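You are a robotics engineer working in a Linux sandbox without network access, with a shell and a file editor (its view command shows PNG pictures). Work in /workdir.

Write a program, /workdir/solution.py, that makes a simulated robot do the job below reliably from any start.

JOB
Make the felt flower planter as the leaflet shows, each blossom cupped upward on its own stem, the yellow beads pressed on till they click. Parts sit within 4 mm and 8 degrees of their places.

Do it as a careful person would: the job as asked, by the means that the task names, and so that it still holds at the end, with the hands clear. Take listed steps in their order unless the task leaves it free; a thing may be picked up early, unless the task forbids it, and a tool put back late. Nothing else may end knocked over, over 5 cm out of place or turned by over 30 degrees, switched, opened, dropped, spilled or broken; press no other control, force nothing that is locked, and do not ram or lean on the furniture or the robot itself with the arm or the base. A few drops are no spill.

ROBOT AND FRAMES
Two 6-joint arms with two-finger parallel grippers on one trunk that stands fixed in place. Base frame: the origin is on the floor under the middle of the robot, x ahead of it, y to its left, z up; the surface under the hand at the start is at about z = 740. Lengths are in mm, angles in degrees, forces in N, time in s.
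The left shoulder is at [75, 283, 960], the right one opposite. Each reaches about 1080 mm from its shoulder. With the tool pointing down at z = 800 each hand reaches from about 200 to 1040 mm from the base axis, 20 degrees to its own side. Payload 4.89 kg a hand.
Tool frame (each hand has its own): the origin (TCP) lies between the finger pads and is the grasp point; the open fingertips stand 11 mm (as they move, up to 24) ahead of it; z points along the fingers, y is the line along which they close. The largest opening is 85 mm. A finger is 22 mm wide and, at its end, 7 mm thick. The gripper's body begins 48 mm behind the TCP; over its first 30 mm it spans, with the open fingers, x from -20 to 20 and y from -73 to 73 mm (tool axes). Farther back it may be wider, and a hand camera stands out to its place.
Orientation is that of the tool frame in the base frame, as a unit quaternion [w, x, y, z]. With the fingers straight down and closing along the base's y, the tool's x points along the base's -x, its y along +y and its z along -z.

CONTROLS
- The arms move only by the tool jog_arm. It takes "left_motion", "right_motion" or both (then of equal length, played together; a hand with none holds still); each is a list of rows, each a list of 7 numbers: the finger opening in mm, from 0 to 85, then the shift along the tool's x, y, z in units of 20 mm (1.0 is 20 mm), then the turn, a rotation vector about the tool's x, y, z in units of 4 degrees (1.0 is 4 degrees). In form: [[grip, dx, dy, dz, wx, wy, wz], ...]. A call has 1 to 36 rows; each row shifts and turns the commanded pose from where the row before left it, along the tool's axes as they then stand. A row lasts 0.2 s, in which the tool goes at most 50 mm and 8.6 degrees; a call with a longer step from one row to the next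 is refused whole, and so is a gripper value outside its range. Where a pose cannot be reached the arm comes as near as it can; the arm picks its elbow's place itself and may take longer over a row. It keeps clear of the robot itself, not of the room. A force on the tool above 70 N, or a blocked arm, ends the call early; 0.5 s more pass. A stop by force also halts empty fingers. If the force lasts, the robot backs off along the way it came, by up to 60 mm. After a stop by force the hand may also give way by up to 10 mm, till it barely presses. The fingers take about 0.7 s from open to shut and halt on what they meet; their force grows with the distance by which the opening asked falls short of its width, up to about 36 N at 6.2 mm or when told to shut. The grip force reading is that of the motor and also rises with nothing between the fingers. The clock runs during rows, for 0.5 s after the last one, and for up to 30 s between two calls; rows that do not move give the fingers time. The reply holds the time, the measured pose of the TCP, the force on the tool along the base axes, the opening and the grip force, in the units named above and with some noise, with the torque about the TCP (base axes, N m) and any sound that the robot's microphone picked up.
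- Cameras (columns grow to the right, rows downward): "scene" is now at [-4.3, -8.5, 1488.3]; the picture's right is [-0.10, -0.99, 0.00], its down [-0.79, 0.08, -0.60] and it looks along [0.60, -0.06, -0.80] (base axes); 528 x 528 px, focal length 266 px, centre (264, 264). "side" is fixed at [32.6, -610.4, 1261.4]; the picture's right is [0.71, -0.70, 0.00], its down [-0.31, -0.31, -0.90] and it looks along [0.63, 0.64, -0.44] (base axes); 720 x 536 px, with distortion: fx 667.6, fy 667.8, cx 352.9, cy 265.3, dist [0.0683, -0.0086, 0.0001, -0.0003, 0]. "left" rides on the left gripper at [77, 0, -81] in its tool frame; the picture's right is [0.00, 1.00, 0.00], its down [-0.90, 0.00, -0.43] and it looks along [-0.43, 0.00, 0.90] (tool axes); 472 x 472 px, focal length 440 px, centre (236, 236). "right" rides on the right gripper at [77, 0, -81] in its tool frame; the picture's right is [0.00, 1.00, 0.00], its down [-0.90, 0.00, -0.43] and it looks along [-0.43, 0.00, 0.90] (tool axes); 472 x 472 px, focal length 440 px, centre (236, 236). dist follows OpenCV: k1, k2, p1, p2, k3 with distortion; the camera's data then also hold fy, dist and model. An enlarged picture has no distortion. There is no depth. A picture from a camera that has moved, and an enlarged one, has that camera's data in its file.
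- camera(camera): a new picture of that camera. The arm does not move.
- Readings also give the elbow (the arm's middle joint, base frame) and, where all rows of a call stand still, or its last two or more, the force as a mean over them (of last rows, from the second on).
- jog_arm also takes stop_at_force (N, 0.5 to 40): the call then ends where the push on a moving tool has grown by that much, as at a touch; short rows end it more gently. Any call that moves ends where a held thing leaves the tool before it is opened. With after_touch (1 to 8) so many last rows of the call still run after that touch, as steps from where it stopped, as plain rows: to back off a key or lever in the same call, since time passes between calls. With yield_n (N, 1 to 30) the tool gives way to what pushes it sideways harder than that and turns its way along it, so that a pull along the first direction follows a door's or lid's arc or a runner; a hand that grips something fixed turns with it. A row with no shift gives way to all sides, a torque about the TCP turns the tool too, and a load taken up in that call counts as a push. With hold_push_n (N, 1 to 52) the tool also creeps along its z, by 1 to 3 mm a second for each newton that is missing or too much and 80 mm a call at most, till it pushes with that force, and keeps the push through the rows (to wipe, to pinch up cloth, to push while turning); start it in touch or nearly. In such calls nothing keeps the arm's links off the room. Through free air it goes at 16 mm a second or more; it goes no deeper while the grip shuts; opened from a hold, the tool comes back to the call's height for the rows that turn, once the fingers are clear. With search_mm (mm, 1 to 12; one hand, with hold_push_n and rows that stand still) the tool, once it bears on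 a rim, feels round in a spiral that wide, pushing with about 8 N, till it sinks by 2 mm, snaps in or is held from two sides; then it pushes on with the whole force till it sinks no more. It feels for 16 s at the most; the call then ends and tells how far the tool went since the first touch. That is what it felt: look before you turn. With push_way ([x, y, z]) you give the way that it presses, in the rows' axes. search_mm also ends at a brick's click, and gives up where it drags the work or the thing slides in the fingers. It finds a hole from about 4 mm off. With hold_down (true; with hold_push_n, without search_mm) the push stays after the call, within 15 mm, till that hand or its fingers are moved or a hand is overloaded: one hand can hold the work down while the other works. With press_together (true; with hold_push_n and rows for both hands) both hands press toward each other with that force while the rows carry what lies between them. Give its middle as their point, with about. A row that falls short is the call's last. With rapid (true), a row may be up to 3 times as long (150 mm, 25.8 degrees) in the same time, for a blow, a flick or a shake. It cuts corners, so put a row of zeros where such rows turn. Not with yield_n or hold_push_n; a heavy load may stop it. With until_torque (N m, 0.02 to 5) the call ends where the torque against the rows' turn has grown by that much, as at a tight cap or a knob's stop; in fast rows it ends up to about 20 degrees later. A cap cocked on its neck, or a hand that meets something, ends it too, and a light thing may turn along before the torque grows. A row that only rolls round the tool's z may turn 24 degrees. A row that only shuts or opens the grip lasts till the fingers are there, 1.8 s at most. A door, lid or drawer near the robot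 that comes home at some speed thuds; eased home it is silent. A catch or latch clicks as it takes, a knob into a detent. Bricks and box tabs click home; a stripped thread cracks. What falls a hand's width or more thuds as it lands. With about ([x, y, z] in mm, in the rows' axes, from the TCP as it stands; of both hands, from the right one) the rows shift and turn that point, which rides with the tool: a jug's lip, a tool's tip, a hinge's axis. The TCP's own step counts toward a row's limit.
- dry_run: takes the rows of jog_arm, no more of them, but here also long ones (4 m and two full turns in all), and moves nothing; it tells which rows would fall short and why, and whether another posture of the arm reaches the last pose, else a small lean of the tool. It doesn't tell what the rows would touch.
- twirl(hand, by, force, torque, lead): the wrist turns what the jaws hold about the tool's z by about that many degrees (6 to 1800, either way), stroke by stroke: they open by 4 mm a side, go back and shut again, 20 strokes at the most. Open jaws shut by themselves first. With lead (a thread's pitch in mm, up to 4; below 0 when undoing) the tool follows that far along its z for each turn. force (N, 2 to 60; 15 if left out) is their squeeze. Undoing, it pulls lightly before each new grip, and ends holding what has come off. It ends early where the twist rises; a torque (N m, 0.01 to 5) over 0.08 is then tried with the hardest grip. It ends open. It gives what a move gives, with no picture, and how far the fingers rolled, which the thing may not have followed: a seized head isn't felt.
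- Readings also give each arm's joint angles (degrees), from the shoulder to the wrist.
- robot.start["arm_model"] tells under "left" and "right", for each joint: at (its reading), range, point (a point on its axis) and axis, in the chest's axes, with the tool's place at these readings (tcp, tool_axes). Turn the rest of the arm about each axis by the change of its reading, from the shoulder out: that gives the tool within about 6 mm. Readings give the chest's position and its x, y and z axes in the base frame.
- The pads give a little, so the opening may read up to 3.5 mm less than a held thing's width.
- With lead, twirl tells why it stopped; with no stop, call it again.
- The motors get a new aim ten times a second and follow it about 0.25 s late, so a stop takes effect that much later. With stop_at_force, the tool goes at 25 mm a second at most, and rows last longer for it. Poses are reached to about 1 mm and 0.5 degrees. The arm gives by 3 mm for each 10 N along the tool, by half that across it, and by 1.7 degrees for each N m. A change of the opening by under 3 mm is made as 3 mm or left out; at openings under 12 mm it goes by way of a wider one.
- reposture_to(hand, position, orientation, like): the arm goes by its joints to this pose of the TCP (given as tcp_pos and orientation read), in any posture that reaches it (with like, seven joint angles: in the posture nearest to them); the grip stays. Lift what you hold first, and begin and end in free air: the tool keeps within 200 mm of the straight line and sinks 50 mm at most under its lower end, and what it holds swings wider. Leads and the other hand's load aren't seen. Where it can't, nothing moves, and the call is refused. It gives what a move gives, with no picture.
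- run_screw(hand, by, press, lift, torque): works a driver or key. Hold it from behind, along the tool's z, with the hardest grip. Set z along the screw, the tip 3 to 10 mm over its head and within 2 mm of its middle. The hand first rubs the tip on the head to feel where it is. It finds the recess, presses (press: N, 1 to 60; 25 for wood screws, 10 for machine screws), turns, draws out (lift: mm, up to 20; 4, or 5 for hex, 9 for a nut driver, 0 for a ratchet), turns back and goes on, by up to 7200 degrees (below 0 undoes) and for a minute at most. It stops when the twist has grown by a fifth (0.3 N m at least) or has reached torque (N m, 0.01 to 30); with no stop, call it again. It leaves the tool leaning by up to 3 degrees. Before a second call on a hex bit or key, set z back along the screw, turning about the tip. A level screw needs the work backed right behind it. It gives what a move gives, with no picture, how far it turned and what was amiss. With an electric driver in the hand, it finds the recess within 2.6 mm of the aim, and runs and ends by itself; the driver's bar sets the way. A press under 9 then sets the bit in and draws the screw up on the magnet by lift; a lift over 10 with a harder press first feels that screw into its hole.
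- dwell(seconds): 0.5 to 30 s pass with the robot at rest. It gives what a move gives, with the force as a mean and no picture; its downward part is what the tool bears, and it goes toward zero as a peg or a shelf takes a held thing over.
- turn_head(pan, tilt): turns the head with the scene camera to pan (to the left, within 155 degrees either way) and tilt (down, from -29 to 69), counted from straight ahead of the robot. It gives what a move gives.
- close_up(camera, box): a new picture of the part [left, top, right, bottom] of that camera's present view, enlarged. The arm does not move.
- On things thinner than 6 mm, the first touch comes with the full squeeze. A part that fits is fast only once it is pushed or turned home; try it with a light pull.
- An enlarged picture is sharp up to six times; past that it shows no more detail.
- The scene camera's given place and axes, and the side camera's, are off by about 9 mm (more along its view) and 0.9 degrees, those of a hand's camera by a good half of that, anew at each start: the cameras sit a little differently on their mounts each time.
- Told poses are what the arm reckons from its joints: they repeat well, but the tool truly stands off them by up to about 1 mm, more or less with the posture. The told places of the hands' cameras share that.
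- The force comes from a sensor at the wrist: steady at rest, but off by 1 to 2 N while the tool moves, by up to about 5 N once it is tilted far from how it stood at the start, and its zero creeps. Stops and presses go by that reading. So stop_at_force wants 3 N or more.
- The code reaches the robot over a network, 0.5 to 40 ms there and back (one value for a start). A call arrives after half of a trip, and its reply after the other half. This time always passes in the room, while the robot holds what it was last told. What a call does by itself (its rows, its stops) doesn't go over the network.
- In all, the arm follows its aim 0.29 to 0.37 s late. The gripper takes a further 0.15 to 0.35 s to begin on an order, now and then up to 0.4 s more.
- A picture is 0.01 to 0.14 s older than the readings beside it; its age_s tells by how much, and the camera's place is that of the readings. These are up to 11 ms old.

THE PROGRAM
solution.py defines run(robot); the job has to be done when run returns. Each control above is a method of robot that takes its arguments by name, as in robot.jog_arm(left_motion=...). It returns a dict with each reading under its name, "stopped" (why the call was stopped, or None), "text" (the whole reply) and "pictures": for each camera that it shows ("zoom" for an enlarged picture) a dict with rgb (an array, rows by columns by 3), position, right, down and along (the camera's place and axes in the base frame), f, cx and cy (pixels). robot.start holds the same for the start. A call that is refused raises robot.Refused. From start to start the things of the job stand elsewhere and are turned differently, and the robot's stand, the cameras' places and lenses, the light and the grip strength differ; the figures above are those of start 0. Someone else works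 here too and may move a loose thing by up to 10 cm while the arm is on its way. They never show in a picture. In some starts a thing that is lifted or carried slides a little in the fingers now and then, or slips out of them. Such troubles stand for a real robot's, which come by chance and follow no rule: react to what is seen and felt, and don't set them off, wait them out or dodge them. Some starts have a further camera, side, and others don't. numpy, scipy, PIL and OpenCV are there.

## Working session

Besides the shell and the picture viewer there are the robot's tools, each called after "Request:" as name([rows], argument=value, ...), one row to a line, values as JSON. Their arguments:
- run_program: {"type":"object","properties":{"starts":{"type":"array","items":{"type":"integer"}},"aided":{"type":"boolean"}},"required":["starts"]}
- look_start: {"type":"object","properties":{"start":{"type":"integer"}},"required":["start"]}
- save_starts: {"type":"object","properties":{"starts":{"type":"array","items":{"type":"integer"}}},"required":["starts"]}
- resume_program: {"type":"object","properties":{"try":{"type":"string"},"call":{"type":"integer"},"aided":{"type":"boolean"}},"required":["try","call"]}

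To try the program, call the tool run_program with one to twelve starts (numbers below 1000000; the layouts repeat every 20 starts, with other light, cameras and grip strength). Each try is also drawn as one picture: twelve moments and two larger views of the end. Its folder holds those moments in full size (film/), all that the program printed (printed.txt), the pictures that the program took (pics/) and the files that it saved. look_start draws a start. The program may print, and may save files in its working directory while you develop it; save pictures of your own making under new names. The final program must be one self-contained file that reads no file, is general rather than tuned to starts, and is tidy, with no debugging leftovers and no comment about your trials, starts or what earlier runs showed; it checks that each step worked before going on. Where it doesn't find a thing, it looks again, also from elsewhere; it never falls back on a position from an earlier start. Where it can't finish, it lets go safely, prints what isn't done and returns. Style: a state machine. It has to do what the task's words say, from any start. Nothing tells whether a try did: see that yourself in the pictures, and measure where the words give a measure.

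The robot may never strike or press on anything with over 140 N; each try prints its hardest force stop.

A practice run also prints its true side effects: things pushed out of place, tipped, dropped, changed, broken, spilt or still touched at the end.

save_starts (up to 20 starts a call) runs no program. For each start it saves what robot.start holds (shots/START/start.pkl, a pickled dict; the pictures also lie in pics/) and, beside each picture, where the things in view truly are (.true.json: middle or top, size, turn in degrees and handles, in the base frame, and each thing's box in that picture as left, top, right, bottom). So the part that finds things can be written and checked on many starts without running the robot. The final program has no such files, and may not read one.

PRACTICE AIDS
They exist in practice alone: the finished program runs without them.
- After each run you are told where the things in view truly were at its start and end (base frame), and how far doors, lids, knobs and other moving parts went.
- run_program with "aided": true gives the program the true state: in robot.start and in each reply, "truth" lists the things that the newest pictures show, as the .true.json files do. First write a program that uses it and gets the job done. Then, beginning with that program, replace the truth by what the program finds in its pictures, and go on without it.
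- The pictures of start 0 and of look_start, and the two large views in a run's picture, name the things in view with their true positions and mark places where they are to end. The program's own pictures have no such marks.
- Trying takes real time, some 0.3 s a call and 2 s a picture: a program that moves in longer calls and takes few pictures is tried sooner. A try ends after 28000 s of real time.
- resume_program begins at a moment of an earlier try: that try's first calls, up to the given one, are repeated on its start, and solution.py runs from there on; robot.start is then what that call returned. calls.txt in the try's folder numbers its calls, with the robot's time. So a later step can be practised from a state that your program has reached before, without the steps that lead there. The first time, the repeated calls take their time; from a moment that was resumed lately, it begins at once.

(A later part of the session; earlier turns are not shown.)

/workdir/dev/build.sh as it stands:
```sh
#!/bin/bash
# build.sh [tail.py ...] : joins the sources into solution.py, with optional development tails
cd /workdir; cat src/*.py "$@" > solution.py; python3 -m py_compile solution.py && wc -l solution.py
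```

```bash
cd /workdir && cat src/d_finding* src/e_arm*
```

```text
# ---------------------------------------------------------------------------------------------
# Finding the kit and calibrating a hand camera on the planter's holes
# ---------------------------------------------------------------------------------------------

def match_kit(view, around, span, cell):
    """The kit's pose that best explains the green and bright colours in the head's picture."""
    xs, ys = (np.arange(-half, half, cell) for half in np.add(span, 420))
    vivid = np.maximum.reduce([view.mask(colour) for colour in ('pink', 'purple', 'blue')])
    clues = ((vivid, STAND_TOP + 7, 9, HOLDERS['large'] + HOLDERS['small']),
             (view.mask('green'), 18, 4, HOLDERS['leaf'] + HOLDERS['stem']),
             (view.mask('purple'), -17, 3, [(-42.5, y, 0) for y in (-125, -70, 70, 125)]))
    maps = []
    for mask, z, blur, spots in clues:
        grid = np.stack(np.broadcast_arrays(xs[:, None], ys[None], z), axis=-1) + around
        level = view.sample(view.project(grid), mask)
        peaks = cv2.GaussianBlur(level, (0, 0), blur / cell) - cv2.GaussianBlur(level, (0, 0), 4 * blur / cell)
        maps.append((peaks, np.array(spots, float)))
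    edge, size = int(420 / cell), (2 * np.array(span) / cell).astype(int)
    best = (-np.inf, None)
    for yaw in np.arange(-45, 45.1, cell / 4):
        total = np.zeros(size, np.float32)
        for peaks, spots in maps:
            for i, j in np.round(carry(turn(Z * yaw), spots)[:, :2] / cell).astype(int) + edge:
                total += peaks[i:i + size[0], j:j + size[1]]
        i, j = np.unravel_index(total.argmax(), size)
        best = max(best, (total[i, j], pose(around + (xs[i + edge], ys[j + edge], 0)) @ turn(Z * yaw)),
                   key=lambda pair: pair[0])
    return best[1] if best[0] > 2.0 else None


def sort_holders(view, kit, parts):
    """Gives each part the holder on which the head's picture shows its colour or length."""
    masks = {colour: view.mask(colour) for colour in BLOSSOM_COLOURS + ('green',)}

    def amount(colour, points):
        return view.lookup(masks[colour], view.project(carry(kit, points))).mean()

    def evidence(part, spot):
        if part.blossom:
            return amount(part.sort, ring(PETALS[part.kind][0] * 0.8, 5) + spot)
        if part.sort == 'long':
            head = np.outer(np.arange(112, 125), Z) + spot
            return max(amount('green', head + Y * aside) for aside in range(-8, 9, 2))
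        return 0.0

    for kind, spots in HOLDERS.items():
        group = [part for part in parts if part.kind == kind]
        costs = [[1e-7 * (spot[1] - COLUMNS[part.column]) ** 2 - evidence(part, spot) for spot in spots]
                 for part in group]
        for row, column in zip(*linear_sum_assignment(costs)):
            group[row].frame, group[row].rests = kit @ pose(spots[column]), 'holder'


def dark_spots(view, z):
    """Where round, dark spots the size of an eyelet lie on a bright level at this height."""
    blue = view.rgb[..., 2]
    ground = cv2.morphologyEx(blue, cv2.MORPH_CLOSE, np.ones((45, 45), np.uint8))
    count, labels = cv2.connectedComponents((blue < 0.7 * ground).astype(np.uint8))
    spots = []
    for label in np.flatnonzero(np.bincount(labels.ravel(), minlength=count)[1:] > 30) + 1:
        points = view.on_level(np.argwhere(labels == label)[:, ::-1], z)
        low, high = np.sqrt(np.linalg.eigvalsh(np.cov(points[:, :2].T)).clip(0))
        if 1.7 < low and high < min(4.2, 1.35 * low):
            spots.append(points.mean(0))
    return np.array(spots).reshape(-1, 3)


def match_holes(view, kit, reach):
    """The kit's pose shifted and turned onto the holes in the picture, or None."""
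    spots, holes = dark_spots(view, kit[2, 3]), carry(kit, HOLES)
    best = (2.0, None, None)
    for spot, hole in itertools.product(spots, holes):
        if length(spot - hole) < reach:
            gaps = np.linalg.norm(holes[:, None] + spot - hole - spots, axis=2)
            near = gaps.min(1) < 12
            worth = near.sum() - 0.01 * length(spot - hole)
            best = max(best, (worth, holes[near], spots[gaps.argmin(1)[near]]), key=lambda entry: entry[0])
    _, holes, spots = best
    if holes is None:
        return None
    a, b = holes - holes.mean(0), spots - spots.mean(0)
    yaw = np.degrees(np.arctan2(np.cross(a, b)[:, 2].sum(), (a * b).sum()))
    return pose(spots.mean(0)) @ turn(Z * yaw) @ pose(-holes.mean(0)) @ kit


def eyelet_pixels(view, kit, hiders):
    """The numbers of the holes that show well, each with the pixel of its middle."""
    found = []
    for number, hole in enumerate(HOLES):
        prior = kit @ pose(hole)
        rim = view.project(carry(prior, ring(8)))
        if view.shows(rim).all() and not view.lookup(view.cover(hiders), rim).any():
            fit = fit_shape([(view, [])], eyelet_shape(number), prior, (4, 4, 6, 0, 0, 0), reach=5)
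            if fit.good:
                found.append((number, view.project(place(fit.frame))))
    return found


def solve_mount(shots, mount, kit):
    """The camera's pose on the tool and the kit's pose from (tool pose, view, eyelets) shots."""
    def unpack(x):
        return mount @ pose(x[:3]) @ turn(x[3:6]), pose(x[6:9]) @ kit @ turn(Z * x[9])

    def misses(x):
        camera, planter = unpack(x)
        errors = [x[:6] / (60, 60, 60, 6, 6, 6)]
        for tool, view, eyelets in shots:
            for number, pixel in eyelets:
                local = carry(inverse(tool @ camera) @ planter, HOLES[number])
                errors.append(local[:2] - (pixel - view.centre) / view.focal * local[2])
        return np.concatenate(errors)

    result = least_squares(misses, least_squares(misses, np.zeros(10)).x, loss='soft_l1', f_scale=0.25)
    return (*unpack(result.x), float(np.sqrt(np.mean(result.fun[6:] ** 2))))


# ---------------------------------------------------------------------------------------------
# Finding loose parts
# ---------------------------------------------------------------------------------------------

def on_support(view, kit, pixel, height):
    """The spot on the table or a fixture over which, at this height, the pixel's point lies."""
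    for low, high in FIXTURES:
        point = view.on_level(pixel, kit[2, 3] + high[2] + height)
        local = carry(inverse(kit), point)[:2]
        if np.all((local > low[:2]) & (local < high[:2])):
            break
    return point - Z * height


def loose_spots(view, kit, part, known):
    """Where patches of the part's colour and size lie that no known piece accounts for."""
    known = known + [carry(kit, ring(6) + hole) for hole in HOLES]
    mask = (view.mask(part.colour) > 0.5) & (cv2.dilate(view.cover(known), np.ones((5, 5), np.uint8)) == 0)
    count, labels, stats, middles = cv2.connectedComponentsWithStats(mask.astype(np.uint8))
    spots = []
    for label in range(1, count):
        spot = on_support(view, kit, middles[label], BEAD_RADIUS)
        area = stats[label, cv2.CC_STAT_AREA] * (view.depth(spot) / view.focal) ** 2
        if 50 < area < 500 and carry(inverse(kit), spot)[0] < 240:
            spots.append(spot)
    return spots


def fit_bead(sights, bead, spot):
    """Fits a bead that rests at the spot upright, on its side or on its dome."""
    best = Fit(None)
    for slope, step, tilt in ((0, 360, 0), (90, 20, 0), (145, 30, 8), (172, 120, 8), (118, 30, 8), (55, 30, 12)):
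        fits = [fit_shape(sights, bead.shape, bead.resting(spot, yaw, slope), (3, 3, 0.1, tilt, tilt, 10), reach=2.5)
                for yaw in range(0, 360, step)]
        best = max([best] + fits, key=lambda fit: fit.contrast)
        if best.contrast > 0.75:
            break
    return best


def hole_down(view, frame):
    """The bead's frame with its foot at the end with the dark hole, or None if neither end shows well."""
    facing = unit(place(view.frame) - carry(frame, Z * BEAD_HEIGHT / 2)) @ frame[:3, 2]
    if abs(facing) < 0.45:
        return None
    end = BEAD_HEIGHT * (facing > 0)
    middle, rim = (np.median(view.lookup(view.rgb[..., 1], view.project(carry(frame, ring(radius, end)))))
                   for radius in (1.5, 4.5))
    return frame @ shift(z=BEAD_HEIGHT) @ turn(Y * 180) if (middle < 0.8 * rim) == (facing > 0) else frame


# ---------------------------------------------------------------------------------------------
# The arms
# ---------------------------------------------------------------------------------------------

DOWN = turn(Y * 180)
CAMERA_MOUNT = shift(77, 0, -81.7) @ turn(Y * -25.5) @ turn(Z * 90)
PARKING = np.array([420.0, 540.0, 1000.0])
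ROW_SHIFT, ROW_TURN, ROWS_A_CALL = 20.0, 4.0, 36


class Trouble(Exception):
    """A step didn't work out and has to be tried afresh."""


def tool_pose(at, yaw=0.0, tilt=0.0):
    """The tool pointing down; tilt turns it about the closing line, raising the camera's side."""
    return pose(at) @ turn(Z * yaw) @ DOWN @ turn(Y * tilt)


def yaw_of(tool):
    return heading(tool @ DOWN)


def raised(frame, by):
    return shift(z=by) @ frame


def between(a, b, step):
    """Tool poses from a (left out) to b. The yaw never passes through a half turn."""
    ends = [np.r_[place(tool), rotation_vector(swing(-Z, tool[:3, 2])), yaw_of(tool)] for tool in (a, b)]
    way = ends[1] - ends[0]
    count = int(np.ceil(max(length(way[:3]) / step, (length(way[3:6]) + abs(way[6])) / 8.0, 1e-6)))
    points = (ends[0] + way * k / count for k in range(1, count + 1))
    return [pose(point[:3]) @ turn(point[3:6]) @ turn(Z * point[6]) @ DOWN for point in points]


def tip_reach(opening):
    """How far the fingertips stand ahead of the tool's origin; they swing forward as they shut."""
    return float(np.sqrt(57.5 ** 2 - (opening / 2 - 5.5) ** 2)) - 33.4


def finger_boxes(opening):
    """The pads, the fingers' backs and the knuckles, as boxes in the tool's frame."""
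    inner, tip = opening / 2, tip_reach(opening)
    one = np.array([((-11, inner, tip - 40), (11, inner + 7.5, tip)),
                    ((-11, inner + 7, tip - 40), (11, inner + 15, tip - 5)),
                    ((-15, inner + 2, tip - 68), (15, inner + 35, tip - 38))])
    return np.concatenate([one, np.sort(one * (1, -1, 1), axis=1)])


def hand_boxes(opening):
    """The fingers, the gripper's body, its socket, the camera and the wrist."""
    half = min(73.0, opening / 2 + 58)
    return np.concatenate([finger_boxes(opening),
                           [((-20, -half, -90), (20, half, -44)), ((-40, -40, -150), (40, 40, -78)),
                            ((-56, -20, -135), (-30, 20, -80)), ((40, -18, -130), (104, 18, -79)),
                            ((-45, -45, -200), (45, 45, -142))]])


class Linkage:
    """An arm's joints, for telling beforehand which poses it reaches."""

    MOVING = [0, 1, 3, 4, 5, 6]

    def __init__(self, model, chest):
        self.points = carry(chest, np.array(model['point'])[self.MOVING])
        self.axes = np.array(model['axis'])[self.MOVING] @ chest[:3, :3].T
        self.rest = np.array(model['at'])[self.MOVING]
        self.limits = np.array(model['range'], float)[self.MOVING] + (3, -3)
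        self.limits[2, 0], self.limits[4, 0] = 16, 12
        self.tool = chest @ pose(model['tcp'], np.array(model['tool_axes']).T)

    def forward(self, angles):
        moved, points, axes = np.eye(4), [], []
        for point, axis, angle in zip(self.points, self.axes, angles - self.rest):
            points.append(carry(moved, point))
            axes.append(moved[:3, :3] @ axis)
            link = turn(axis * angle)
            link[:3, 3] = point - link[:3, :3] @ point
            moved = moved @ link
        return moved @ self.tool, np.array(points), np.array(axes)

    def solve(self, tool):
        """The joint angles and the joints' places for a tool pose, or None out of reach."""
        angles = self.rest.copy()
        angles[5] += self.axes[5, 2] * (yaw_of(tool) - yaw_of(self.tool))
        for _ in range(25):
            now, points, axes = self.forward(angles)
            miss = np.r_[place(tool) - place(now), 300 * np.radians(rotation_vector(tool @ inverse(now)))]
            if length(miss) < 1:
                inside = np.all((angles > self.limits[:, 0]) & (angles < self.limits[:, 1]))
                return (angles, points) if inside else None
            slopes = np.c_[np.cross(axes, place(now) - points), 300 * axes].T
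            step = np.degrees(np.linalg.solve(slopes.T @ slopes + 100 * np.eye(6), slopes.T @ miss))
            angles += step / max(1.0, np.abs(step).max() / 25)
        return None


class Arm:
    """One arm with its gripper and camera. Its poses are in the frame that both arms share."""

    def __init__(self, robot, name):
        self.robot, self.name, self.reply = robot, name, robot.start
        chest = pose(self.reply['chest position'], np.array(self.reply['chest axes']).T)
        self.linkage = Linkage(self.reply['arm_model'][name], chest)
        self.parking = tool_pose(PARKING * (1, 1 if name == 'left' else -1, 1))
        self.bias, self.mount, self.calibrated = np.eye(4), CAMERA_MOUNT, False
        picture = self.reply['pictures'][name]
        self.cast = light_cast(picture['rgb'])
        self.whole = View(picture, np.eye(4), self.cast)
        self.grip = float(np.clip(self.opening, 0, 85))
        self.aim = self.tool
        self.load, self.hold, self.width = None, None, None
        self.clicked = False

    @property
    def tool(self):
        w, x, y, z = self.reply[self.name + '_orientation']
        return self.bias @ pose(self.reply[self.name + '_tcp_pos'], Rotation.from_quat([x, y, z, w]).as_matrix())

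    @property
    def opening(self):
        return self.reply[self.name + '_opening']

    @property
    def gap(self):
        """The room between the pads: the held part's width, else the opening asked."""
        return self.width if self.load else self.grip

    def jog(self, rows, **options):
        self.reply = self.robot.jog_arm(**{self.name + '_motion': [list(map(float, row)) for row in rows]}, **options)
        sounds = self.reply['text'].partition('heard:')[2].partition('\n')[0]
        self.clicked |= 'snap' in sounds or 'click' in sounds
        return self.reply['stopped']

    def follow(self, poses, touch=None):
        """Goes through the poses, one a row. With touch (N), tells whether a touch ended the move."""
        steps = [inverse(a) @ b for a, b in zip([self.aim] + poses, poses)]
        rows = [(self.grip, *place(step) / ROW_SHIFT, *rotation_vector(step) / ROW_TURN) for step in steps]
        for first in range(0, len(rows), ROWS_A_CALL):
            stopped = self.jog(rows[first:first + ROWS_A_CALL], **({'stop_at_force': touch} if touch else {}))
            if stopped:
                self.aim = self.tool
                if touch and 'as much as was asked' in stopped:
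                    return True
                raise Trouble(f'the {self.name} arm was stopped: {stopped}')
        # The arm moves in steps of about a millimetre, so its aim lies within half a step of it.
        lag = inverse(self.tool) @ poses[-1]
        self.aim = self.tool @ pose(np.clip(0.7 * place(lag), -0.5, 0.5)) @ turn(np.clip(0.7 * rotation_vector(lag), -0.2, 0.2))
        if length(place(lag)) > 5 + 0.012 * sum(length(place(step)) for step in steps):
            raise Trouble(f'the {self.name} arm fell short of its aim')
        return False

    def move(self, target, step=40.0, touch=None):
        return self.follow(between(self.aim, target, step), touch)

    def settle(self, target, point=(0, 0, 0)):
        """Corrects the last move till the tool's point stands over where the target puts it."""
        for _ in range(3):
            miss = (carry(target, point) - carry(self.tool, point)) * (1, 1, 0)
            if np.abs(self.tool[:3, :2].T @ miss).max() < 0.6:
                break
            self.aim = self.tool
            self.follow([pose(miss) @ self.tool] * 2)

    def push(self, force, target):
        """Presses along the tool with this force for a second, keeping over the target."""
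        aside = place(inverse(self.tool) @ target) * (1, 1, 0)
        self.jog([(self.grip, *aside / ROW_SHIFT, 0, 0, 0)] + [(self.grip, 0, 0, 0, 0, 0, 0)] * 4, hold_push_n=force)
        return aside

        self.grip = float(np.clip(opening, 0, 85))
        if self.jog([(self.grip, 0, 0, 0, 0, 0, 0)]):
            self.aim = self.tool

    def look(self, points=None, margin=6.0):
        """A picture from the hand's camera, enlarged round the points if there are any."""
        frame = self.tool @ self.mount
        if points is None:
            return View(self.robot.camera(camera=self.name)['pictures'][self.name], frame, self.cast)
        self.whole.frame = frame
        box = self.whole.box(points, margin)
        return View(self.robot.close_up(camera=self.name, box=box)['pictures']['zoom'], frame, self.cast)

    def hiders(self):
        """What of the hand and its load stands between the camera and the table."""
        fingers = [carry(self.tool, corners(*box)) for box in finger_boxes(self.gap)]
        load = [carry(self.tool @ self.hold, piece) for piece in self.load.shape.pieces] if self.load else []
        return fingers + load

    def finger_fronts(self):
        """The fingers' sides toward the camera, which hide some of a held part."""
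        fronts = [corners((high[0] - 1, *low[1:]), high) for low, high in finger_boxes(self.gap)]
        return [carry(self.tool, front) for front in fronts]
```

```bash
cd /workdir && cat src/f_planning*
```

```text
# ---------------------------------------------------------------------------------------------
# Room to move
# ---------------------------------------------------------------------------------------------

WRIST_RADIUS, HANDS_APART = 62.0, 260.0
HOLDER_POINTS = np.vstack([ring(radius, z, 8) + spot for spot in HOLDERS['large'] + HOLDERS['small']
                           for radius, z in ((6, -5), (6, 0), (2, 4), (2, 8))]
                          + [ring(2, z, 4) + spot for spot in BEAD_PEGS for z in (3, 7)])


def box_gap(points, boxes, weights=(1, 1, 1)):
    """The least distance between the points and the boxes; below zero inside one."""
    gaps = np.maximum(boxes[:, 0] - points[:, None], points[:, None] - boxes[:, 1]) * weights
    return float((np.linalg.norm(gaps.clip(0), axis=2) + gaps.max(2).clip(max=0)).min(initial=np.inf))


@lru_cache(maxsize=None)
def hand_model(opening):
    """The hand's boxes and points on them."""
    boxes = hand_boxes(opening)
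    return boxes, np.array([point for box in boxes for point in itertools.product(*np.linspace(*box, 3).T)])


class Room:
    """Tells how much room a hand and its load have among the fixtures, the leaflet and some points."""

    def __init__(self, kit, points, leaflet_foot):
        self.to_kit, self.leaflet_foot = inverse(kit), leaflet_foot
        self.points = np.vstack([carry(kit, HOLDER_POINTS), *points])
        self.tree = cKDTree(self.points)

    def from_fixtures(self, points):
        """Heights are known better than places, so a gap beneath the points counts for more."""
        local = carry(self.to_kit, points)
        height, slope = local[:, 2] - TABLE_TOP, np.radians(LEAFLET_SLOPE)
        before_leaflet = (self.leaflet_foot - local[:, 0]) * np.cos(slope) + height * np.sin(slope)
        return min(box_gap(local, FIXTURES, (1, 1, 2.5)), np.maximum(before_leaflet, height - LEAFLET_HEIGHT).min())

    def for_points(self, points):
        return min(self.tree.query(points)[0].min(), self.from_fixtures(points))

    def for_hand(self, tool, opening):
        boxes, points = hand_model(round(opening))
        near = self.points[self.tree.query_ball_point(carry(tool, (0, 0, -70)), 150)]
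        return min(box_gap(carry(inverse(tool), near), boxes), self.from_fixtures(carry(tool, points)))

    def for_arm(self, arm, tool):
        room = self.for_hand(tool, max(arm.gap, arm.grip))
        return min(room, self.for_points(carry(tool @ arm.hold, arm.load.shape.points))) if arm.load else room

    def reaches(self, arm, tool):
        """Whether the arm reaches the pose with its wrist clear, and away from the parked hand."""
        solution = arm.linkage.solve(inverse(arm.bias) @ tool)
        if solution is None:
            return False
        wrist = solution[1][3:]
        from_parked = np.vstack([wrist, place(tool)])[:, :2] - place(arm.parking)[:2] * (1, -1)
        if np.linalg.norm(from_parked, axis=1).min() < HANDS_APART:
            return False
        skin = (wrist[:, None] + WRIST_RADIUS * np.r_[np.eye(3), -np.eye(3)]).reshape(-1, 3)
        return self.tree.query(wrist)[0].min() > WRIST_RADIUS and self.from_fixtures(skin) > 0

    def route(self, arm, target):
        """Tool poses up, across and down to the target, as low as is safe."""
        start = arm.aim
        ends = min(self.for_arm(arm, start), self.for_arm(arm, target))
        ways = [(start, target, min(ends - 0.5, 14.0))] if ends > 5 else []
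        for level in max(start[2, 3], target[2, 3]) + np.arange(0, 260, 15):
            ways.append((raised(start, level - start[2, 3]), raised(target, level - target[2, 3]), 14.0))
        for first, last, needed in ways:
            if (all(self.for_arm(arm, tool) >= needed for tool in [first] + between(first, last, 12))
                    and all(self.reaches(arm, tool) for tool in between(first, last, 80)[::-2])):
                legs = [between(a, b, 40) + [b] for a, b in ((start, first), (first, last), (last, target))
                        if not np.allclose(a, b, atol=1e-3)]
                return sum(legs, []) or [target]
        raise Trouble(f'the {arm.name} arm has no clear way')


# ---------------------------------------------------------------------------------------------
# Grasps
# ---------------------------------------------------------------------------------------------

@dataclass
class Move:
    """A way to take a part: the frames it may be taken in and put down in, and how the fingers hold it.

    hold is the part's pose in the tool's frame, and width what lies between the pads.
    """

    sources: list
    goals: list
    hold: np.ndarray
    width: float
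    cost: float = 0.0
    home: bool = True

    @property
    def open(self):
        return max(self.width + 12, 20.0)

    @property
    def shut(self):
        return max(self.width - 5, 0.0)

    @property
    def release(self):
        return max(self.width + 7, 16.0)


def pinch(width, height, depth, spin=0.0, off_axis=0.0, tilt=0.0, aside=0.0):
    """The hold and width that have the part's axis, at this height, depth behind the fingertips."""
    at_pads = turn(Z * spin) @ shift(0, off_axis, height) @ DOWN @ turn(Y * tilt)
    return inverse(at_pads @ shift(-aside, 0, depth - tip_reach(width))), width


def spun(frame, period=0.0):
    """The frames that a part of this period can't be told from."""
    return [frame @ turn(Z * spin) for spin in np.arange(0, 360, period or 15)]


def moves_home(part, home):
    """The ways to take an upright part from above to its place."""
    ends = spun(part.frame, part.period), spun(home, part.period)
    if part.kind == 'leaf':
        return [Move(*ends, *pinch(4, 40, 10, spin=90))]
    if part.kind == 'stem':
        return [Move(*ends, *pinch(16, STEM_LENGTHS[part.sort] - PIN - 6, 14))]
    if part.kind == 'bead':
        return [Move(*ends, *pinch(2 * BEAD_RADIUS, BEAD_HEIGHT / 2, 3, aside=aside), abs(aside) / 2)
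                for aside in (0, -6, 6)]
    # One pad meets one petal of a blossom and the other meets two.
    middle, radius = PETALS[part.kind][:2]
    one, two = middle + radius, middle * np.cos(np.radians(36)) + radius
    height = 2.8 if part.kind == 'large' else 4.6
    return [Move(*ends, *pinch(one + two, height, 0, spin, side * (one - two) / 2)) for spin, side in ((0, -1), (180, 1))]


def moves_aside(bead, spots):
    """The ways to take a bead to a spare spot, turning it toward upright where there is room for that."""
    slope = lean(bead.frame)
    yaws = range(0, 360, 15)
    sources = [leaning(bead.middle(), yaw, slope) @ pose(-bead.shape.middle)
               for yaw in ([bearing(-bead.frame[:3, 2])] if 10 < slope < 170 else yaws)]

    def move(cost, end_slope, end_yaws, depth=3.3, **how):
        goals = [bead.resting(spot, yaw, end_slope) for spot in spots for yaw in end_yaws]
        return Move(sources, goals, *pinch(2 * BEAD_RADIUS, BEAD_HEIGHT / 2, depth, **how), cost, home=False)

    if slope < 10:
        return ([move(abs(aside) / 4, 0, yaws, aside=aside) for aside in (0, -6, 6)]
                + [move(4, 0, yaws, tilt=tilt, aside=-6 * np.sign(tilt)) for tilt in (-32, -18, 18, 32)])
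    # Held in the pads' corner, it can be taken from above and set down with the hand laid far over.
    moves = [move(max(slope - lead - laid, 0) / 4, max(slope - lead - laid, 0), yaws, tilt=slope - lead, aside=-6.5)
             for lead in (10, 0) for laid in (62, 56)]
    for spin, aside in itertools.product((0, 90, 180, 270), (0, -6, 6)):
        tool = tool_pose(bead.middle(), bearing(-bead.frame[:3, 2]) + spin)
        shifted = move(moves[-1].cost + 12 + abs(aside) / 4, slope, (-90, -45, 45, 90))
        shifted.hold = inverse(tool @ shift(-aside, 0, 3.3 - tip_reach(shifted.width))) @ sources[0]
        shifted.sources = sources[:1]
        moves.append(shifted)
    return moves


@dataclass
class Plan:
    """Which arm makes which move, from where to where."""

    arm: Arm
    move: Move
    source: np.ndarray
    goal: np.ndarray

    @property
    def pick(self):
        return self.source @ inverse(self.move.hold)


def rate_stands(room, frames, hold, opening):
    """The frames at which the hand has room to come down on the part, each with its tool pose and a cost."""
    for frame in frames:
        tool = frame @ inverse(hold)
        if tool[2, 2] < -0.3 and abs(yaw_of(tool)) < 166:
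            gap = room.for_hand(tool, opening)
            if gap > 1:
                gap = min(gap, *(room.for_hand(raised(tool, by), opening) for by in (12, 25, 45, 70, 100)))
            if gap > 1:
                yield frame, tool, 12 / min(gap, 10) + max(abs(yaw_of(tool)) - 110, 0) / 30


def plan_transfer(arms, pick_room, put_room, moves, lift):
    """The cheapest of the moves that an arm can make, or None; the first arm is preferred."""
    options = []
    for move in moves:
        picks = list(rate_stands(pick_room, move.sources, move.hold, move.open))
        puts = list(rate_stands(put_room, move.goals, move.hold, move.release)) if picks else []
        for (source, pick, pick_cost), (goal, put, put_cost) in itertools.product(picks, puts):
            cost = move.cost + pick_cost + put_cost + abs(yaw_of(put) - yaw_of(pick)) / 120
            for rank, arm in enumerate(arms):
                way = length(place(pick) - place(arm.parking)) / 400 + abs(yaw_of(pick) - yaw_of(arm.aim)) / 240
                options.append((cost + way + 0.4 * rank, Plan(arm, move, source, goal), pick, put))
    known = {}

    def reaches(arm, room, tool):
        key = arm.name, id(tool)
        if key not in known:
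            known[key] = all(room.reaches(arm, raised(tool, by)) for by in (lift, 0))
        return known[key]

    for _, plan, pick, put in sorted(options, key=lambda option: option[0]):
        if reaches(plan.arm, pick_room, pick) and reaches(plan.arm, put_room, put):
            return plan
    return None


def aimed(arm, point, distance, yaw, tilt):
    """The tool pose that has the point in the middle of the hand camera's picture."""
    tool = tool_pose((0, 0, 0), yaw, tilt)
    return pose(point - carry(tool @ arm.mount, Z * distance)) @ tool
```

```bash
cd /workdir && cat src/g_job*
```

```text
# ---------------------------------------------------------------------------------------------
# The job, as a state machine
# ---------------------------------------------------------------------------------------------

TRIES = 10
TOUCH = 4.0
LOOK_HEIGHT = 55.0
PRESS_FORCES = (16, 24, 32, 42, 52)
# Fingers that hold a small blossom or a bead would bear on the cup below before the part is home.
LEFT_SHORT = {'small': 2.5, 'bead': 6.0}
# Where along the planter the camera is aimed, from how far, and the (yaw, tilt) to choose from.
CALIBRATION_VIEWS = ((0, 300, ((0, 0), (0, -12), (0, 12))),
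                     (-50, 190, ((85, 0), (85, -12), (85, 12), (85, 24))),
                     (-70, 190, ((0, 25), (40, 25), (-40, 25), (0, 12), (0, 0))),
                     (70, 190, ((0, -22), (-40, -22), (40, -22), (0, -12))),
                     (50, 190, ((-85, 0), (-85, -12), (-85, 12), (-85, 24))))
# Middles of the survey pictures and spots for setting things down, in the kit's frame.
SURVEY = ((60, -220), (60, 30), (40, -450), (-140, -220), (40, 260), (-140, 30), (-140, -450), (-140, 260), (40, 480))
SURVEY_STANCES = (((0, 10), (0, 0), (0, -12), (0, 20)), ((90, 15), (-90, 15), (60, 0), (-60, 0)))
SPARE_SPOTS = [(x, y) for x in (-130, -170) for y in range(-280, 281, 40)]


class State(Enum):
    FIND_KIT = auto()
    CALIBRATE = auto()
    CHOOSE = auto()
    SEARCH = auto()
    LOCATE = auto()
    PICK = auto()
    SET_DOWN = auto()
    AIM = auto()
    INSERT = auto()
    PRESS = auto()
    VERIFY = auto()
    RECOVER = auto()
    FINISH = auto()
    END = auto()


class Job:
    """Each state is the method of its name, which returns the next state."""

    def __init__(self, robot):
        self.robot = robot
        self.arms = [Arm(robot, 'right'), Arm(robot, 'left')]
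        self.parts = parts_in_order()
        self.kit = self.part = self.plan = self.entry = None
        self.leaflet_foot = LEAFLET_FEET[0]
        self.setbacks = 0

    def run(self):
        state = State.FIND_KIT
        while state is not State.END:
            try:
                state = getattr(self, state.name.lower())()
            except (Trouble, self.robot.Refused) as trouble:
                print(f'{self.part or "kit"}: {trouble}')
                self.setbacks += 1
                state = State.RECOVER if self.setbacks < 3 * TRIES else State.END
        missing = [str(part) for part in self.parts if not part.done]
        print('Not done: ' + ', '.join(missing) if missing else 'The planter is finished.')

    # Moving and measuring ---------------------------------------------------------------------

    @property
    def arm(self):
        """The arm at work; the other one is parked."""
        return self.arms[0]

    def room(self, without=(), finished=False):
        """The room among the parts on the table and, if asked, among the finished flowers."""
        known = [part for part in self.parts if part.frame is not None and part.rests != 'hand']
        points = [carry(part.frame, part.shape.points) for part in known if part not in without]
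        if finished:
            points += [carry(self.kit @ part.goal, part.shape.points) for part in self.parts]
        return Room(self.kit, points, self.leaflet_foot)

    def go(self, arm, target):
        if arm is not self.arm:
            self.arm.follow(self.room().route(self.arm, self.arm.parking))
            self.arms.reverse()
        arm.follow(self.room().route(arm, target))

    def go_and_face(self, point, distance, stances, arms=None):
        """Points a hand's camera at the point, with the first (yaw, tilt) that is clear and within reach."""
        room = self.room()
        arms = arms or sorted(self.arms, key=lambda arm: length(point - place(arm.parking)) - 250 * (arm is self.arm))
        for arm, (yaw, tilt) in itertools.product(arms, stances):
            tool = aimed(arm, point, distance, yaw, tilt)
            if room.for_arm(arm, tool) > 15 and room.reaches(arm, tool):
                self.go(arm, tool)
                return True
        return False

    def hiders(self, part, view):
        """The hand, its load and what stands between the camera and the part."""
        depth = view.depth(part.middle())
        others = [other for other in self.parts if other.frame is not None and other.rests != 'hand'
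                  and other is not part and view.depth(other.middle()) < depth - 12]
        return self.arm.hiders() + [piece for other in others for piece in other.pieces()]

    def measure(self, part, prior, spread, pivot=None, reach=4.0):
        """Looks at a part that isn't in the hand and fits its pose."""
        shape = part.seen_shape()
        view = self.arm.look(carry(prior, shape.points), margin=reach + 3)
        return fit_shape([(view, self.hiders(part, view))], shape, prior, spread, pivot, reach=reach)

    def stem_under(self, part):
        return next(stem for stem in self.parts if stem.kind == 'stem' and stem.column == part.column)

    def let_go(self):
        arm, part = self.arm, self.part
        part.frame, arm.load = arm.tool @ arm.hold, None
        arm.set_grip(self.plan.move.release)

    # Getting ready ----------------------------------------------------------------------------

    def find_kit(self):
        for arm in self.arms:
            arm.move(arm.parking)
        for pan, tilt in ((0, 50), (25, 55), (-25, 55), (0, 35)):
            self.robot.turn_head(pan=pan, tilt=tilt)
            picture = self.robot.camera(camera='scene')['pictures']['scene']
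            view = View(picture, told_frame(picture), light_cast(picture['rgb']))
            kit = match_kit(view, np.array([620.0, 0.0, 783.0]), (300, 400), 4)
            if kit is not None:
                box = view.box(carry(kit, corners((-90, -340, BOARD_TOP), (170, 340, 100))), 10)
                picture = self.robot.close_up(camera='scene', box=box)['pictures']['zoom']
                view = View(picture, told_frame(picture), view.cast)
                self.kit = match_kit(view, place(kit), (40, 40), 2)
            if self.kit is not None:
                sort_holders(view, self.kit, self.parts)
                return State.CALIBRATE
        raise Trouble('the head camera does not see it')

    def calibrate(self):
        """Finds how a hand's camera sits, and where the planter stands, from several views of the holes."""
        arm = next(arm for arm in self.arms if not arm.calibrated)
        first = not any(other.calibrated for other in self.arms)
        kit, shots = self.kit, []
        for y, distance, stances in CALIBRATION_VIEWS:
            if self.go_and_face(carry(kit, Y * y), distance, stances, [arm]):
                view = arm.look()
                matched = match_holes(view, kit, 25 if shots else 50)
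                if matched is not None:
                    shots.append((arm.tool, view, eyelet_pixels(view, matched, arm.hiders())))
                    kit = matched if len(shots) == 1 else kit
        if sum(len(eyelets) > 1 for _, _, eyelets in shots) < 4:
            raise Trouble(f'the {arm.name} camera does not see the holes well')
        mount, kit, error = solve_mount(shots, arm.mount, kit)
        if error > 0.8:
            raise Trouble(f'the views of the {arm.name} camera do not agree')
        arm.mount, arm.calibrated = mount, True
        if not first:
            arm.bias = self.kit @ inverse(kit)
            arm.aim = arm.bias @ arm.aim
            return State.CHOOSE
        for part in self.parts:
            if part.frame is not None:
                part.frame = kit @ inverse(self.kit) @ part.frame
        self.kit = kit
        return State.CALIBRATE

    # Finding a part ---------------------------------------------------------------------------

    def choose(self):
        """The leaflet's next part. Beads that would be hard to get at are set aside before the stems go in."""
        waiting = [part for part in self.parts if not part.done]
        if not waiting:
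            return State.FINISH
        self.part = waiting[0]
        if self.part.kind != 'leaf':
            self.part = next((part for part in waiting if part.kind == 'bead' and not self.handy(part)), self.part)
        if self.part.rests == 'fitted' and self.part.kind == 'bead':
            return State.PRESS
        return State.SEARCH if self.part.frame is None else State.LOCATE

    def handy(self, bead):
        """Whether the bead stands upright where it can be picked once the flowers are up."""
        if bead.frame is None or lean(bead.frame) > 10:
            return False
        if bead.rests == 'fitted':
            return True
        room, move = self.room([bead], finished=True), moves_home(bead, self.kit @ bead.goal)[0]
        stands = rate_stands(room, move.sources, move.hold, move.open + 4)
        return any(room.reaches(arm, raised(tool, 130)) for _, tool, _ in stands for arm in self.arms)

    def search(self):
        """Looks where the part was last seen, then over the table, nearest first."""
        part = self.part
        middles = [carry(self.kit, (x, y, BOARD_TOP)) for x, y in SURVEY]
        if part.last_seen is not None:
            part.frame = self.examine(part, part.last_seen)
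            middles.sort(key=lambda middle: length(middle - part.last_seen))
        for middle, stances in [(middle, stances) for stances in SURVEY_STANCES for middle in middles]:
            lost = [other for other in self.parts if other.kind == part.kind and other.frame is None]
            if not lost:
                return State.CHOOSE
            if self.go_and_face(middle, 380, stances):
                view = self.arm.look()
                for spot in loose_spots(view, self.kit, part, self.known_pieces())[:len(lost) + 2]:
                    if lost and (frame := self.examine(lost[0], spot)) is not None:
                        lost.pop(0).frame = frame
        if part.frame is None:
            raise Trouble('it is nowhere to be seen')
        return State.CHOOSE

    def known_pieces(self):
        return self.arm.hiders() + [piece for part in self.parts if part.frame is not None for piece in part.pieces()]

    def examine(self, part, spot):
        """The pose of a loose part at about this spot, or None."""
        if not self.go_and_face(spot, 200, ((0, 5), (0, -10), (60, 10), (-60, 10), (0, 22))):
            return None
        view = self.arm.look(spot[None], margin=26)
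        spots = loose_spots(view, self.kit, part, self.known_pieces())
        if not spots:
            return None
        fit = fit_bead([(view, self.known_pieces())], part, min(spots, key=lambda other: length(other - spot)))
        if not fit.good:
            return None
        frame, along = hole_down(view, fit.frame), wrap(bearing(fit.frame[:3, 2]), 180)
        for yaw in (along, np.clip(wrap(along + 180), -150, 150)):
            middle = carry(fit.frame, part.shape.middle)
            if frame is None and self.go_and_face(middle, 190, ((yaw, -12), (yaw, -4))):
                view = self.arm.look(middle[None], margin=16)
                again = fit_shape([(view, self.known_pieces())], part.shape, fit.frame, (3, 3, 0.1, 2, 2, 8), reach=6)
                frame = hole_down(view, again.frame) if again.good else None
        return frame

    # Taking a part ----------------------------------------------------------------------------

    def make_plan(self, part):
        """Plans to take the part home if its turn has come, else to a spare spot."""
        choices = []
        if lean(part.frame) < 10 and part is next(other for other in self.parts if not other.done):
            choices.append(moves_home(part, raised(self.kit @ part.goal, LEFT_SHORT.get(part.kind, 0))))
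        if part.kind == 'bead':
            room = self.room([part])
            spots = [carry(self.kit, (x, y, TABLE_TOP)) for x, y in SPARE_SPOTS]
            spots = sorted((spot for spot in spots if room.tree.query(spot)[0] > 60),
                           key=lambda spot: length(spot - part.middle()))
            choices.append(moves_aside(part, spots[:8:3]))
        # The cup under a small blossom or a bead is allowed for in LEFT_SHORT.
        flower = [other for other in self.parts
                  if other.done and other.column == part.column and other.blossom and part.kind in LEFT_SHORT]
        for self.leaflet_foot, moves in itertools.product(LEAFLET_FEET, choices):
            rooms = self.room([part] + flower * (part.rests == 'fitted')), self.room([part] + flower * moves[0].home)
            plan = plan_transfer(self.arms, *rooms, moves, 170 if part.kind == 'stem' else 100)
            if plan is not None:
                return plan
        raise Trouble('neither hand can get at it')

    def locate(self):
        part = self.part
        plan = self.plan = self.make_plan(part)
        plan.arm.grip = plan.move.open
        self.go(plan.arm, raised(plan.pick, LOOK_HEIGHT))
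        rooted = part.kind in ('leaf', 'stem') and part.rests != 'loose'
        turnable = bool(part.period) or 10 < lean(part.frame) < 170
        tilt = 0.0 if part.rests == 'loose' and lean(part.frame) < 10 else 1.5
        fit = self.measure(part, plan.source, (2, 2, 0.3, tilt, tilt, 5 * turnable),
                           np.zeros(3) if rooted else None)
        if not fit.good:
            part.lose()
            raise Trouble('it is not where it was')
        gripped = carry(inverse(plan.move.hold), Z * tip_reach(plan.move.width))
        yaw = rotation_vector(fit.frame @ inverse(plan.source))[2] * turnable
        stand = turn(Z * yaw) @ pose(axes=plan.source[:3, :3])
        part.frame = plan.source = pose(carry(fit.frame, gripped) - carry(stand, gripped)) @ stand
        return State.PICK

    def pick(self):
        arm, part, plan = self.arm, self.part, self.plan
        over = raised(plan.pick, arm.aim[2, 3] - plan.pick[2, 3])
        if arm.follow(between(arm.aim, over, 5) + between(over, plan.pick, 5), TOUCH):
            raise Trouble('the fingers met something on the way down')
        arm.set_grip(plan.move.shut)
        if not -4 < arm.opening - plan.move.width < 3:
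            raise Trouble(f'the fingers closed to {arm.opening} mm')
        arm.load, arm.width, arm.hold = part, plan.move.width, inverse(arm.tool) @ part.frame
        arm.hold[1, 3] = plan.move.hold[1, 3]
        part.rests = 'hand'
        arm.move(raised(arm.aim, part.travel + 10), 10)
        return State.AIM if plan.move.home else State.SET_DOWN

    def set_down(self):
        arm, part = self.arm, self.part
        put = self.plan.goal @ inverse(arm.hold)
        self.go(arm, raised(put, 15))
        arm.move(raised(put, -0.5), 3, TOUCH)
        self.let_go()
        arm.move(raised(arm.aim, LOOK_HEIGHT), 20)
        part.lose()
        return State.CHOOSE

    # Fitting a part ---------------------------------------------------------------------------

    def aim(self):
        """Measures the part in the hand and its hole or pin in one picture."""
        arm, part = self.arm, self.part
        entry = pose(carry(self.kit @ part.goal, Z * part.travel), self.plan.goal[:3, :3])
        back, up = {'leaf': (10, 14), 'stem': (10, 14), 'large': (28, 30), 'small': (22, 26), 'bead': (12, 18)}[part.kind]
        room, hover = self.room(), raised(entry @ inverse(arm.hold) @ shift(-back), up)
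        self.go(arm, next((tool for by in range(0, 80, 8) if room.for_arm(arm, tool := raised(hover, by)) > 8), hover))
        held = arm.tool @ arm.hold
        shape = part.held_shape(arm.opening)
        low = shape.points[shape.points[:, 2] < 80]
        view = arm.look(np.vstack([carry(held, low), carry(entry, ring(8)), carry(entry, ring(8, -12))]), 6)
        pinched = carry(inverse(arm.hold), Z * (tip_reach(arm.width) - 5))
        spread = 1.5, 0.5, 1.0 if part.blossom else 0.1, 1.0, 3.0, 2.0 * bool(part.period)
        fit = fit_shape([(view, arm.finger_fronts())], shape, held, spread, pinched, arm.tool[:3, :3], reach=5)
        if not fit.good:
            raise Trouble('it is not seen in the fingers')
        arm.hold = inverse(arm.tool) @ fit.frame
        if part.kind in ('leaf', 'stem'):
            eyelet = eyelet_shape(part.column + 4 * (part.kind == 'stem'))
            fit = fit_shape([(view, arm.hiders())], eyelet, entry, (1.5, 1.5, 0.1, 0, 0, 0), reach=3)
            mouth = place(fit.frame)
        else:
            stem = self.stem_under(part)
            sunk = {'large': STEM_DEPTH, 'small': FELT, 'bead': 2 * FELT}[part.kind]
            top = STEM_LENGTHS[stem.sort]
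            shape = stem_shape(stem.sort, top - 45 if part.kind == 'large' else top - PIN + sunk)
            fit = fit_shape([(view, arm.hiders())], shape, self.kit @ stem.goal, (0.3, 0.3, 0.2, 1.2, 1.2, 0),
                            np.zeros(3), reach=6)
            mouth = carry(fit.frame, Z * top)
        if not fit.good:
            raise Trouble('its place is not seen')
        self.entry = pose((*mouth[:2], entry[2, 3]), entry[:3, :3])
        return State.INSERT

    def insert(self):
        arm, part = self.arm, self.part
        if not part.period:
            now = arm.tool @ arm.hold
            self.entry = pose(place(self.entry)) @ turn(Z * heading(now))
        tool_at = lambda depth: raised(self.entry, -depth) @ inverse(arm.hold)
        level = raised(tool_at(0), arm.aim[2, 3] - tool_at(0)[2, 3])
        arm.follow(between(arm.aim, level, 15) + between(level, tool_at(-3), 10) + [tool_at(-3)])
        arm.settle(tool_at(-3), place(arm.hold))
        arm.clicked = False
        depth = part.travel - LEFT_SHORT.get(part.kind, -1.0)
        way = raised(arm.aim, -(arm.aim[2, 3] - tool_at(depth)[2, 3]))
        touched = arm.move(way, 2, TOUCH)
        reached = arm.tool[2, 3] - way[2, 3]
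        if touched and reached > 4.5:
            arm.move(tool_at(-6), 5)
            raise Trouble(f'it stopped {reached:.0f} mm short')
        self.let_go()
        part.rests = 'fitted'
        arm.move(raised(arm.aim, LOOK_HEIGHT), 20)
        return State.PRESS if part.kind == 'bead' else State.VERIFY

    def press(self):
        """Pushes a bead home with the shut fingertips, harder and harder till it clicks."""
        arm, part = self.arm, self.part
        fit = self.measure(part, part.frame, (2, 2, 2, 2, 2, 0))
        if not fit.good:
            part.lose()
            raise Trouble('it has not stayed on its stem')
        part.frame = fit.frame
        arm.set_grip(0)
        on_top = tool_pose(carry(part.frame, Z * BEAD_HEIGHT) + Z * tip_reach(0), yaw_of(arm.aim))
        arm.move(raised(on_top, 5))
        arm.move(raised(on_top, -10), 2, TOUCH)
        leaning = np.zeros(3)
        for force in PRESS_FORCES:
            if not arm.clicked:
                leaning += arm.push(force, on_top)
        arm.jog([(0, *(-leaning - Z * 25) / 5 / ROW_SHIFT, 0, 0, 0)] * 5)
        arm.aim = arm.tool
        arm.grip = 30.0
        arm.move(raised(on_top, LOOK_HEIGHT - 10), 10)
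        return State.VERIFY

    def verify(self):
        part = self.part
        home = pose(place(self.kit @ part.goal), self.plan.goal[:3, :3])
        rooted = part.kind in ('leaf', 'stem')
        spread = (0.4, 0.4, 2, 2, 2, 4) if rooted else (2, 2, 2, 3, 3, 4)
        fit = self.measure(part, home, spread, np.zeros(3), reach=5)
        if not fit.good:
            part.lose()
            raise Trouble('it is not in its place')
        part.frame = fit.frame
        part.done = True
        self.setbacks = 0
        return State.CHOOSE

    # Ending and starting afresh ---------------------------------------------------------------

    def recover(self):
        arm = self.arm
        if self.setbacks > TRIES:
            return State.FINISH
        if self.kit is None or not all(each.calibrated for each in self.arms):
            self.kit = None if not any(each.calibrated for each in self.arms) else self.kit
            return State.FIND_KIT if self.kit is None else State.CALIBRATE
        if arm.load and arm.opening > arm.width - 4 and arm.opening > arm.grip + 1:
            return State.AIM if self.plan.move.home else State.SET_DOWN
        if arm.load:
            arm.load.frame = arm.tool @ arm.hold
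            arm.load.lose()
            arm.load = None
        if self.plan and arm.grip < self.plan.move.release:
            arm.set_grip(self.plan.move.release)
        arm.move(raised(arm.aim, 30), 10)
        return State.CHOOSE

    def finish(self):
        if self.kit is not None:
            self.arm.follow(self.room().route(self.arm, self.arm.parking))
        return State.END


def run(robot):
    Job(robot).run()
```

```bash
cd /workdir && cat dev/dbg.py dev/t1.py dev/t2.py dev/base.py dev/mont.py; ls runs | tail -20; nproc; free -g
```

```text
# ---- development only ----
import os, time as _time, pickle as _pickle
np.set_printoptions(suppress=True, precision=2, linewidth=200)
_log = open('log.txt', 'w')
_J = {}
def L(*a):
    t = _J['t'] if 't' in _J else 0
    print(f'{t:7.1f}', *a, file=_log, flush=True)
_n = [0]
_fit = fit_shape
def fit_shape(sights, shape, prior, spread, pivot=None, axes=None, reach=4.0):
    r = _fit(sights, shape, prior, spread, pivot, axes, reach)
    if _J.get('state') == 'calibrate':
        return r
    if _J.get('state') == 'search' and not _J.get('all'):
        L(f'     hyp {r.share:.2f} {r.count} axis', r.frame[:3, 2], 'at', carry(r.frame, shape.middle))
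        return r
    view, hiders = sights[0]
    _n[0] += 1
    name = f"{_n[0]:03d}_{_J.get('state')}"
    img = np.ascontiguousarray(view.raw[:, :, ::-1]).copy()
    for fr, col in ((prior, (0, 0, 255)), (r.frame, (0, 255, 255))):
        pts, _, _ = outline(view, shape, fr, 5)
        hid = view.cover(hiders)
        px = view.project(carry(fr, pts))
        for p in px[view.lookup(hid, px) == 0] if len(px) else []:
            img[int(round(p[1])), int(round(p[0]))] = col
            if col[1]: cv2.circle(img, (int(round(p[0])), int(round(p[1]))), 1, col, -1)
    cv2.putText(img, f'{r.share:.2f} {r.count}', (4, 460), 0, 0.6, (255, 255, 0), 2)
    cv2.imwrite(name + '.jpg', img, [1, 85])
    if KEEP or not r.good:
        _pickle.dump(dict(views=[(dict(rgb=cv2.imencode('.png', v.raw)[1], f=v.focal, cx=v.centre[0] + .5, cy=v.centre[1] + .5), v.frame, v.cast, h) for v, h in sights],
                          shape=(shape.pieces, shape.colours, shape.marks), prior=prior, spread=spread, pivot=pivot, axes=axes, reach=reach), open(name + '.pkl', 'wb'))
    A = np.eye(3) if axes is None else axes
    c = shape.middle if pivot is None else pivot
    L('   fit', name, f'share {r.share:.2f} n {r.count}', 'd', A.T @ (carry(r.frame, c) - carry(prior, c)), 'rot', A.T @ rotation_vector(r.frame @ inverse(prior)), 'at', carry(r.frame, shape.middle))
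    return r
KEEP = True
_vinit = View.__init__
def _vi(self, picture, frame, cast):
    _vinit(self, picture, frame, cast); self.raw = np.array(picture['rgb'])
View.__init__ = _vi
_look = Arm.look
def _lk(self, points=None, margin=6.0):
    v = _look(self, points, margin)
    if points is None or _J.get('state') == 'search':
        _n[0] += 1
        name = f"{_n[0]:03d}_{_J.get('state')}_view"
        cv2.imwrite(name + '.png', v.raw[:, :, ::-1])
        _pickle.dump((dict(f=v.focal, cx=v.centre[0] + .5, cy=v.centre[1] + .5), v.frame, v.cast, self.tool, _J['job'].kit), open(name + '.pkl', 'wb'))
    return v
Arm.look = _lk
_jog = Arm.jog
def _jg(self, rows, **o):
    s = _jog(self, rows, **o)
    r = self.reply; _J['t'] = r['time']
    extra = [l for l in r['text'].split('\n') if not l.startswith(('left', 'right', 'chest', 'head', 'time', 'truth')) and l.strip()]
    L(f'      {self.name[0]} {len(rows)} {o or ""}', place(self.tool), f'yaw {yaw_of(self.tool):.1f} tilt {180 - lean(self.tool):.1f} open {self.opening} gf', r[self.name + '_finger_force'], 'F', r[self.name + '_force'], extra or '')
    return s
Arm.jog = _jg
_sm = solve_mount
def solve_mount(shots, mount, kit):
    r = _sm(shots, mount, kit)
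    L('   mount', place(inverse(mount) @ r[0]), rotation_vector(inverse(mount) @ r[0]), 'kit', place(r[1]), heading(r[1]), 'rms', r[2], [len(s[2]) for s in shots])
    return r
def _wrap(name):
    f = getattr(Job, name)
    def g(self):
        _J['state'] = name; _J['job'] = self
        L(name.upper(), self.part or '', f'cpu {_time.process_time():.0f}')
        if 'STOP' in globals() and STOP(self, name):
            return State.END
        try:
            return f(self)
        except Exception as e:
            L('   !!!', repr(e))
            raise
    setattr(Job, name, g)
for _s in State:
    if _s is not State.END: _wrap(_s.name.lower())
TRIES = 2
TRIES = 1
def _choose(self):
    _J['state'] = 'search'
    for p in self.parts:
        if p.kind == 'bead' and p.frame is None:
            self.part = p
            return State.SEARCH
    for p in self.parts[-4:]:
        print(carry(inverse(self.kit), p.middle()).round(), p.frame[:3, 2].round(2), self.handy(p))
        if lean(p.frame) > 30:
            h = wrap(np.degrees(np.arctan2(p.frame[1, 2], p.frame[0, 2])), 180)
            for y in (h, wrap(h + 180)):
                if self.go_and_face(p.middle(), 190, [(np.clip(y, -160, 160), t) for t in (-12, 0)]):
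                    self.arm.look(p.middle()[None], 16)
    return State.END
Job.choose = _choose
def _calibrate(self, f=Job.calibrate):
    r = f(self)
    return State.CHOOSE
Job.calibrate = _calibrate
import sys,pickle,glob,json,time
for _f in sorted(glob.glob('/workdir/src/*.py')): exec(compile(open(_f).read(),_f,'exec'))
np.set_printoptions(suppress=True,precision=2,linewidth=170)
def truth(i):
    t=json.load(open(f'/workdir/shots/{i}/pics/000_scene.true.json')); t=[x for x in t.values() if isinstance(x,list)][0]
    return np.array([e for e in t if e['name']=='large pink blossom'][0]['centre'])-[608,241,764]+[555,-50,783.3]
def told(c): return pose(c['position'],np.c_[c['right'],c['down'],c['along']])
def load_fit(f):
    d=pickle.load(open(f,'rb')); sights=[]
    for p,fr,cast,h in d['views']:
        p=dict(p); p['rgb']=cv2.imdecode(p['rgb'],1); v=View(p,fr,cast); v.raw=p['rgb']; sights.append((v,h))
    d['sights']=sights; d['shape']=Shape(*d['shape']); return d
def refit(d,shape=None,**kw):
    a=dict(prior=d['prior'],spread=d['spread'],pivot=d['pivot'],axes=d['axes'],reach=d['reach']); a.update(kw)
    shape=shape or d['shape']
    r=fit_shape(d['sights'],shape,**a)
    A=np.eye(3) if a['axes'] is None else a['axes']; c=shape.middle if a['pivot'] is None else a['pivot']
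    return r,A.T@(carry(r.frame,c)-carry(a['prior'],c)),A.T@rotation_vector(r.frame@inverse(a['prior']))
def draw(view,shape,frame,hiders=(),up=1):
    img=cv2.resize(np.ascontiguousarray(view.raw[:,:,::-1]),None,fx=up,fy=up,interpolation=cv2.INTER_CUBIC)
    pts,_,_=outline(view,shape,frame,5); px=view.project(carry(frame,pts))
    for p in px[view.lookup(view.cover(hiders),px)==0]:
        q=np.round((p+.5)*up-.5).astype(int); cv2.circle(img,tuple(q.tolist()),1,(0,0,255),-1)
    return img
def load_view(f):
    p,fr,cast,tool,kit=pickle.load(open(f[:-4]+'.pkl','rb')); p['rgb']=cv2.imread(f[:-4]+'.png')[:,:,::-1].copy()
    v=View(p,fr,cast); v.raw=p['rgb']; v.tool=tool; v.kit=kit; return v
import sys,cv2,numpy as np,os
def mont(paths,out,cols=4,size=472,rot=False):
    ims=[]
    for p in paths:
        x=cv2.imread(p) if isinstance(p,str) else p
        s=size/max(x.shape[:2]); x=cv2.resize(x,None,fx=s,fy=s,interpolation=cv2.INTER_AREA if s<1 else cv2.INTER_CUBIC)
        if rot: x=x[::-1,::-1].copy()
        y=np.zeros((size,size,3),np.uint8); y[:x.shape[0],:x.shape[1]]=x[:size,:size]
        if isinstance(p,str): cv2.putText(y,os.path.basename(p)[:-4],(4,14),0,0.5,(0,0,255),1)
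        ims.append(y)
    while len(ims)%cols: ims.append(np.zeros_like(ims[0]))
    cv2.imwrite(out,np.vstack([np.hstack(ims[i:i+cols]) for i in range(0,len(ims),cols)]))
if __name__=='__main__':
    a=sys.argv[1:]; rot='-r' in a; a=[x for x in a if x!='-r']
    mont(a[2:],'/workdir/dev/m.png',int(a[0]),int(a[1]),rot)
004_start11
004_start12
004_start2
004_start3
004_start4
004_start5
004_start6
004_start7
004_start8
004_start9
005_start0
006_start0
007_start0
008_start0
009_start0
010_start0
011_start1
011_start11
011_start5
011_start9
2
               total        used        free      shared  buff/cache   available
Mem:               3           0           3           0           0           3
Swap:              0           0           0
```

```bash
cd /workdir && echo "TRIES = 3" > dev/t1.py && dev/build.sh dev/dbg.py dev/t1.py
```

```text
1629 solution.py
```

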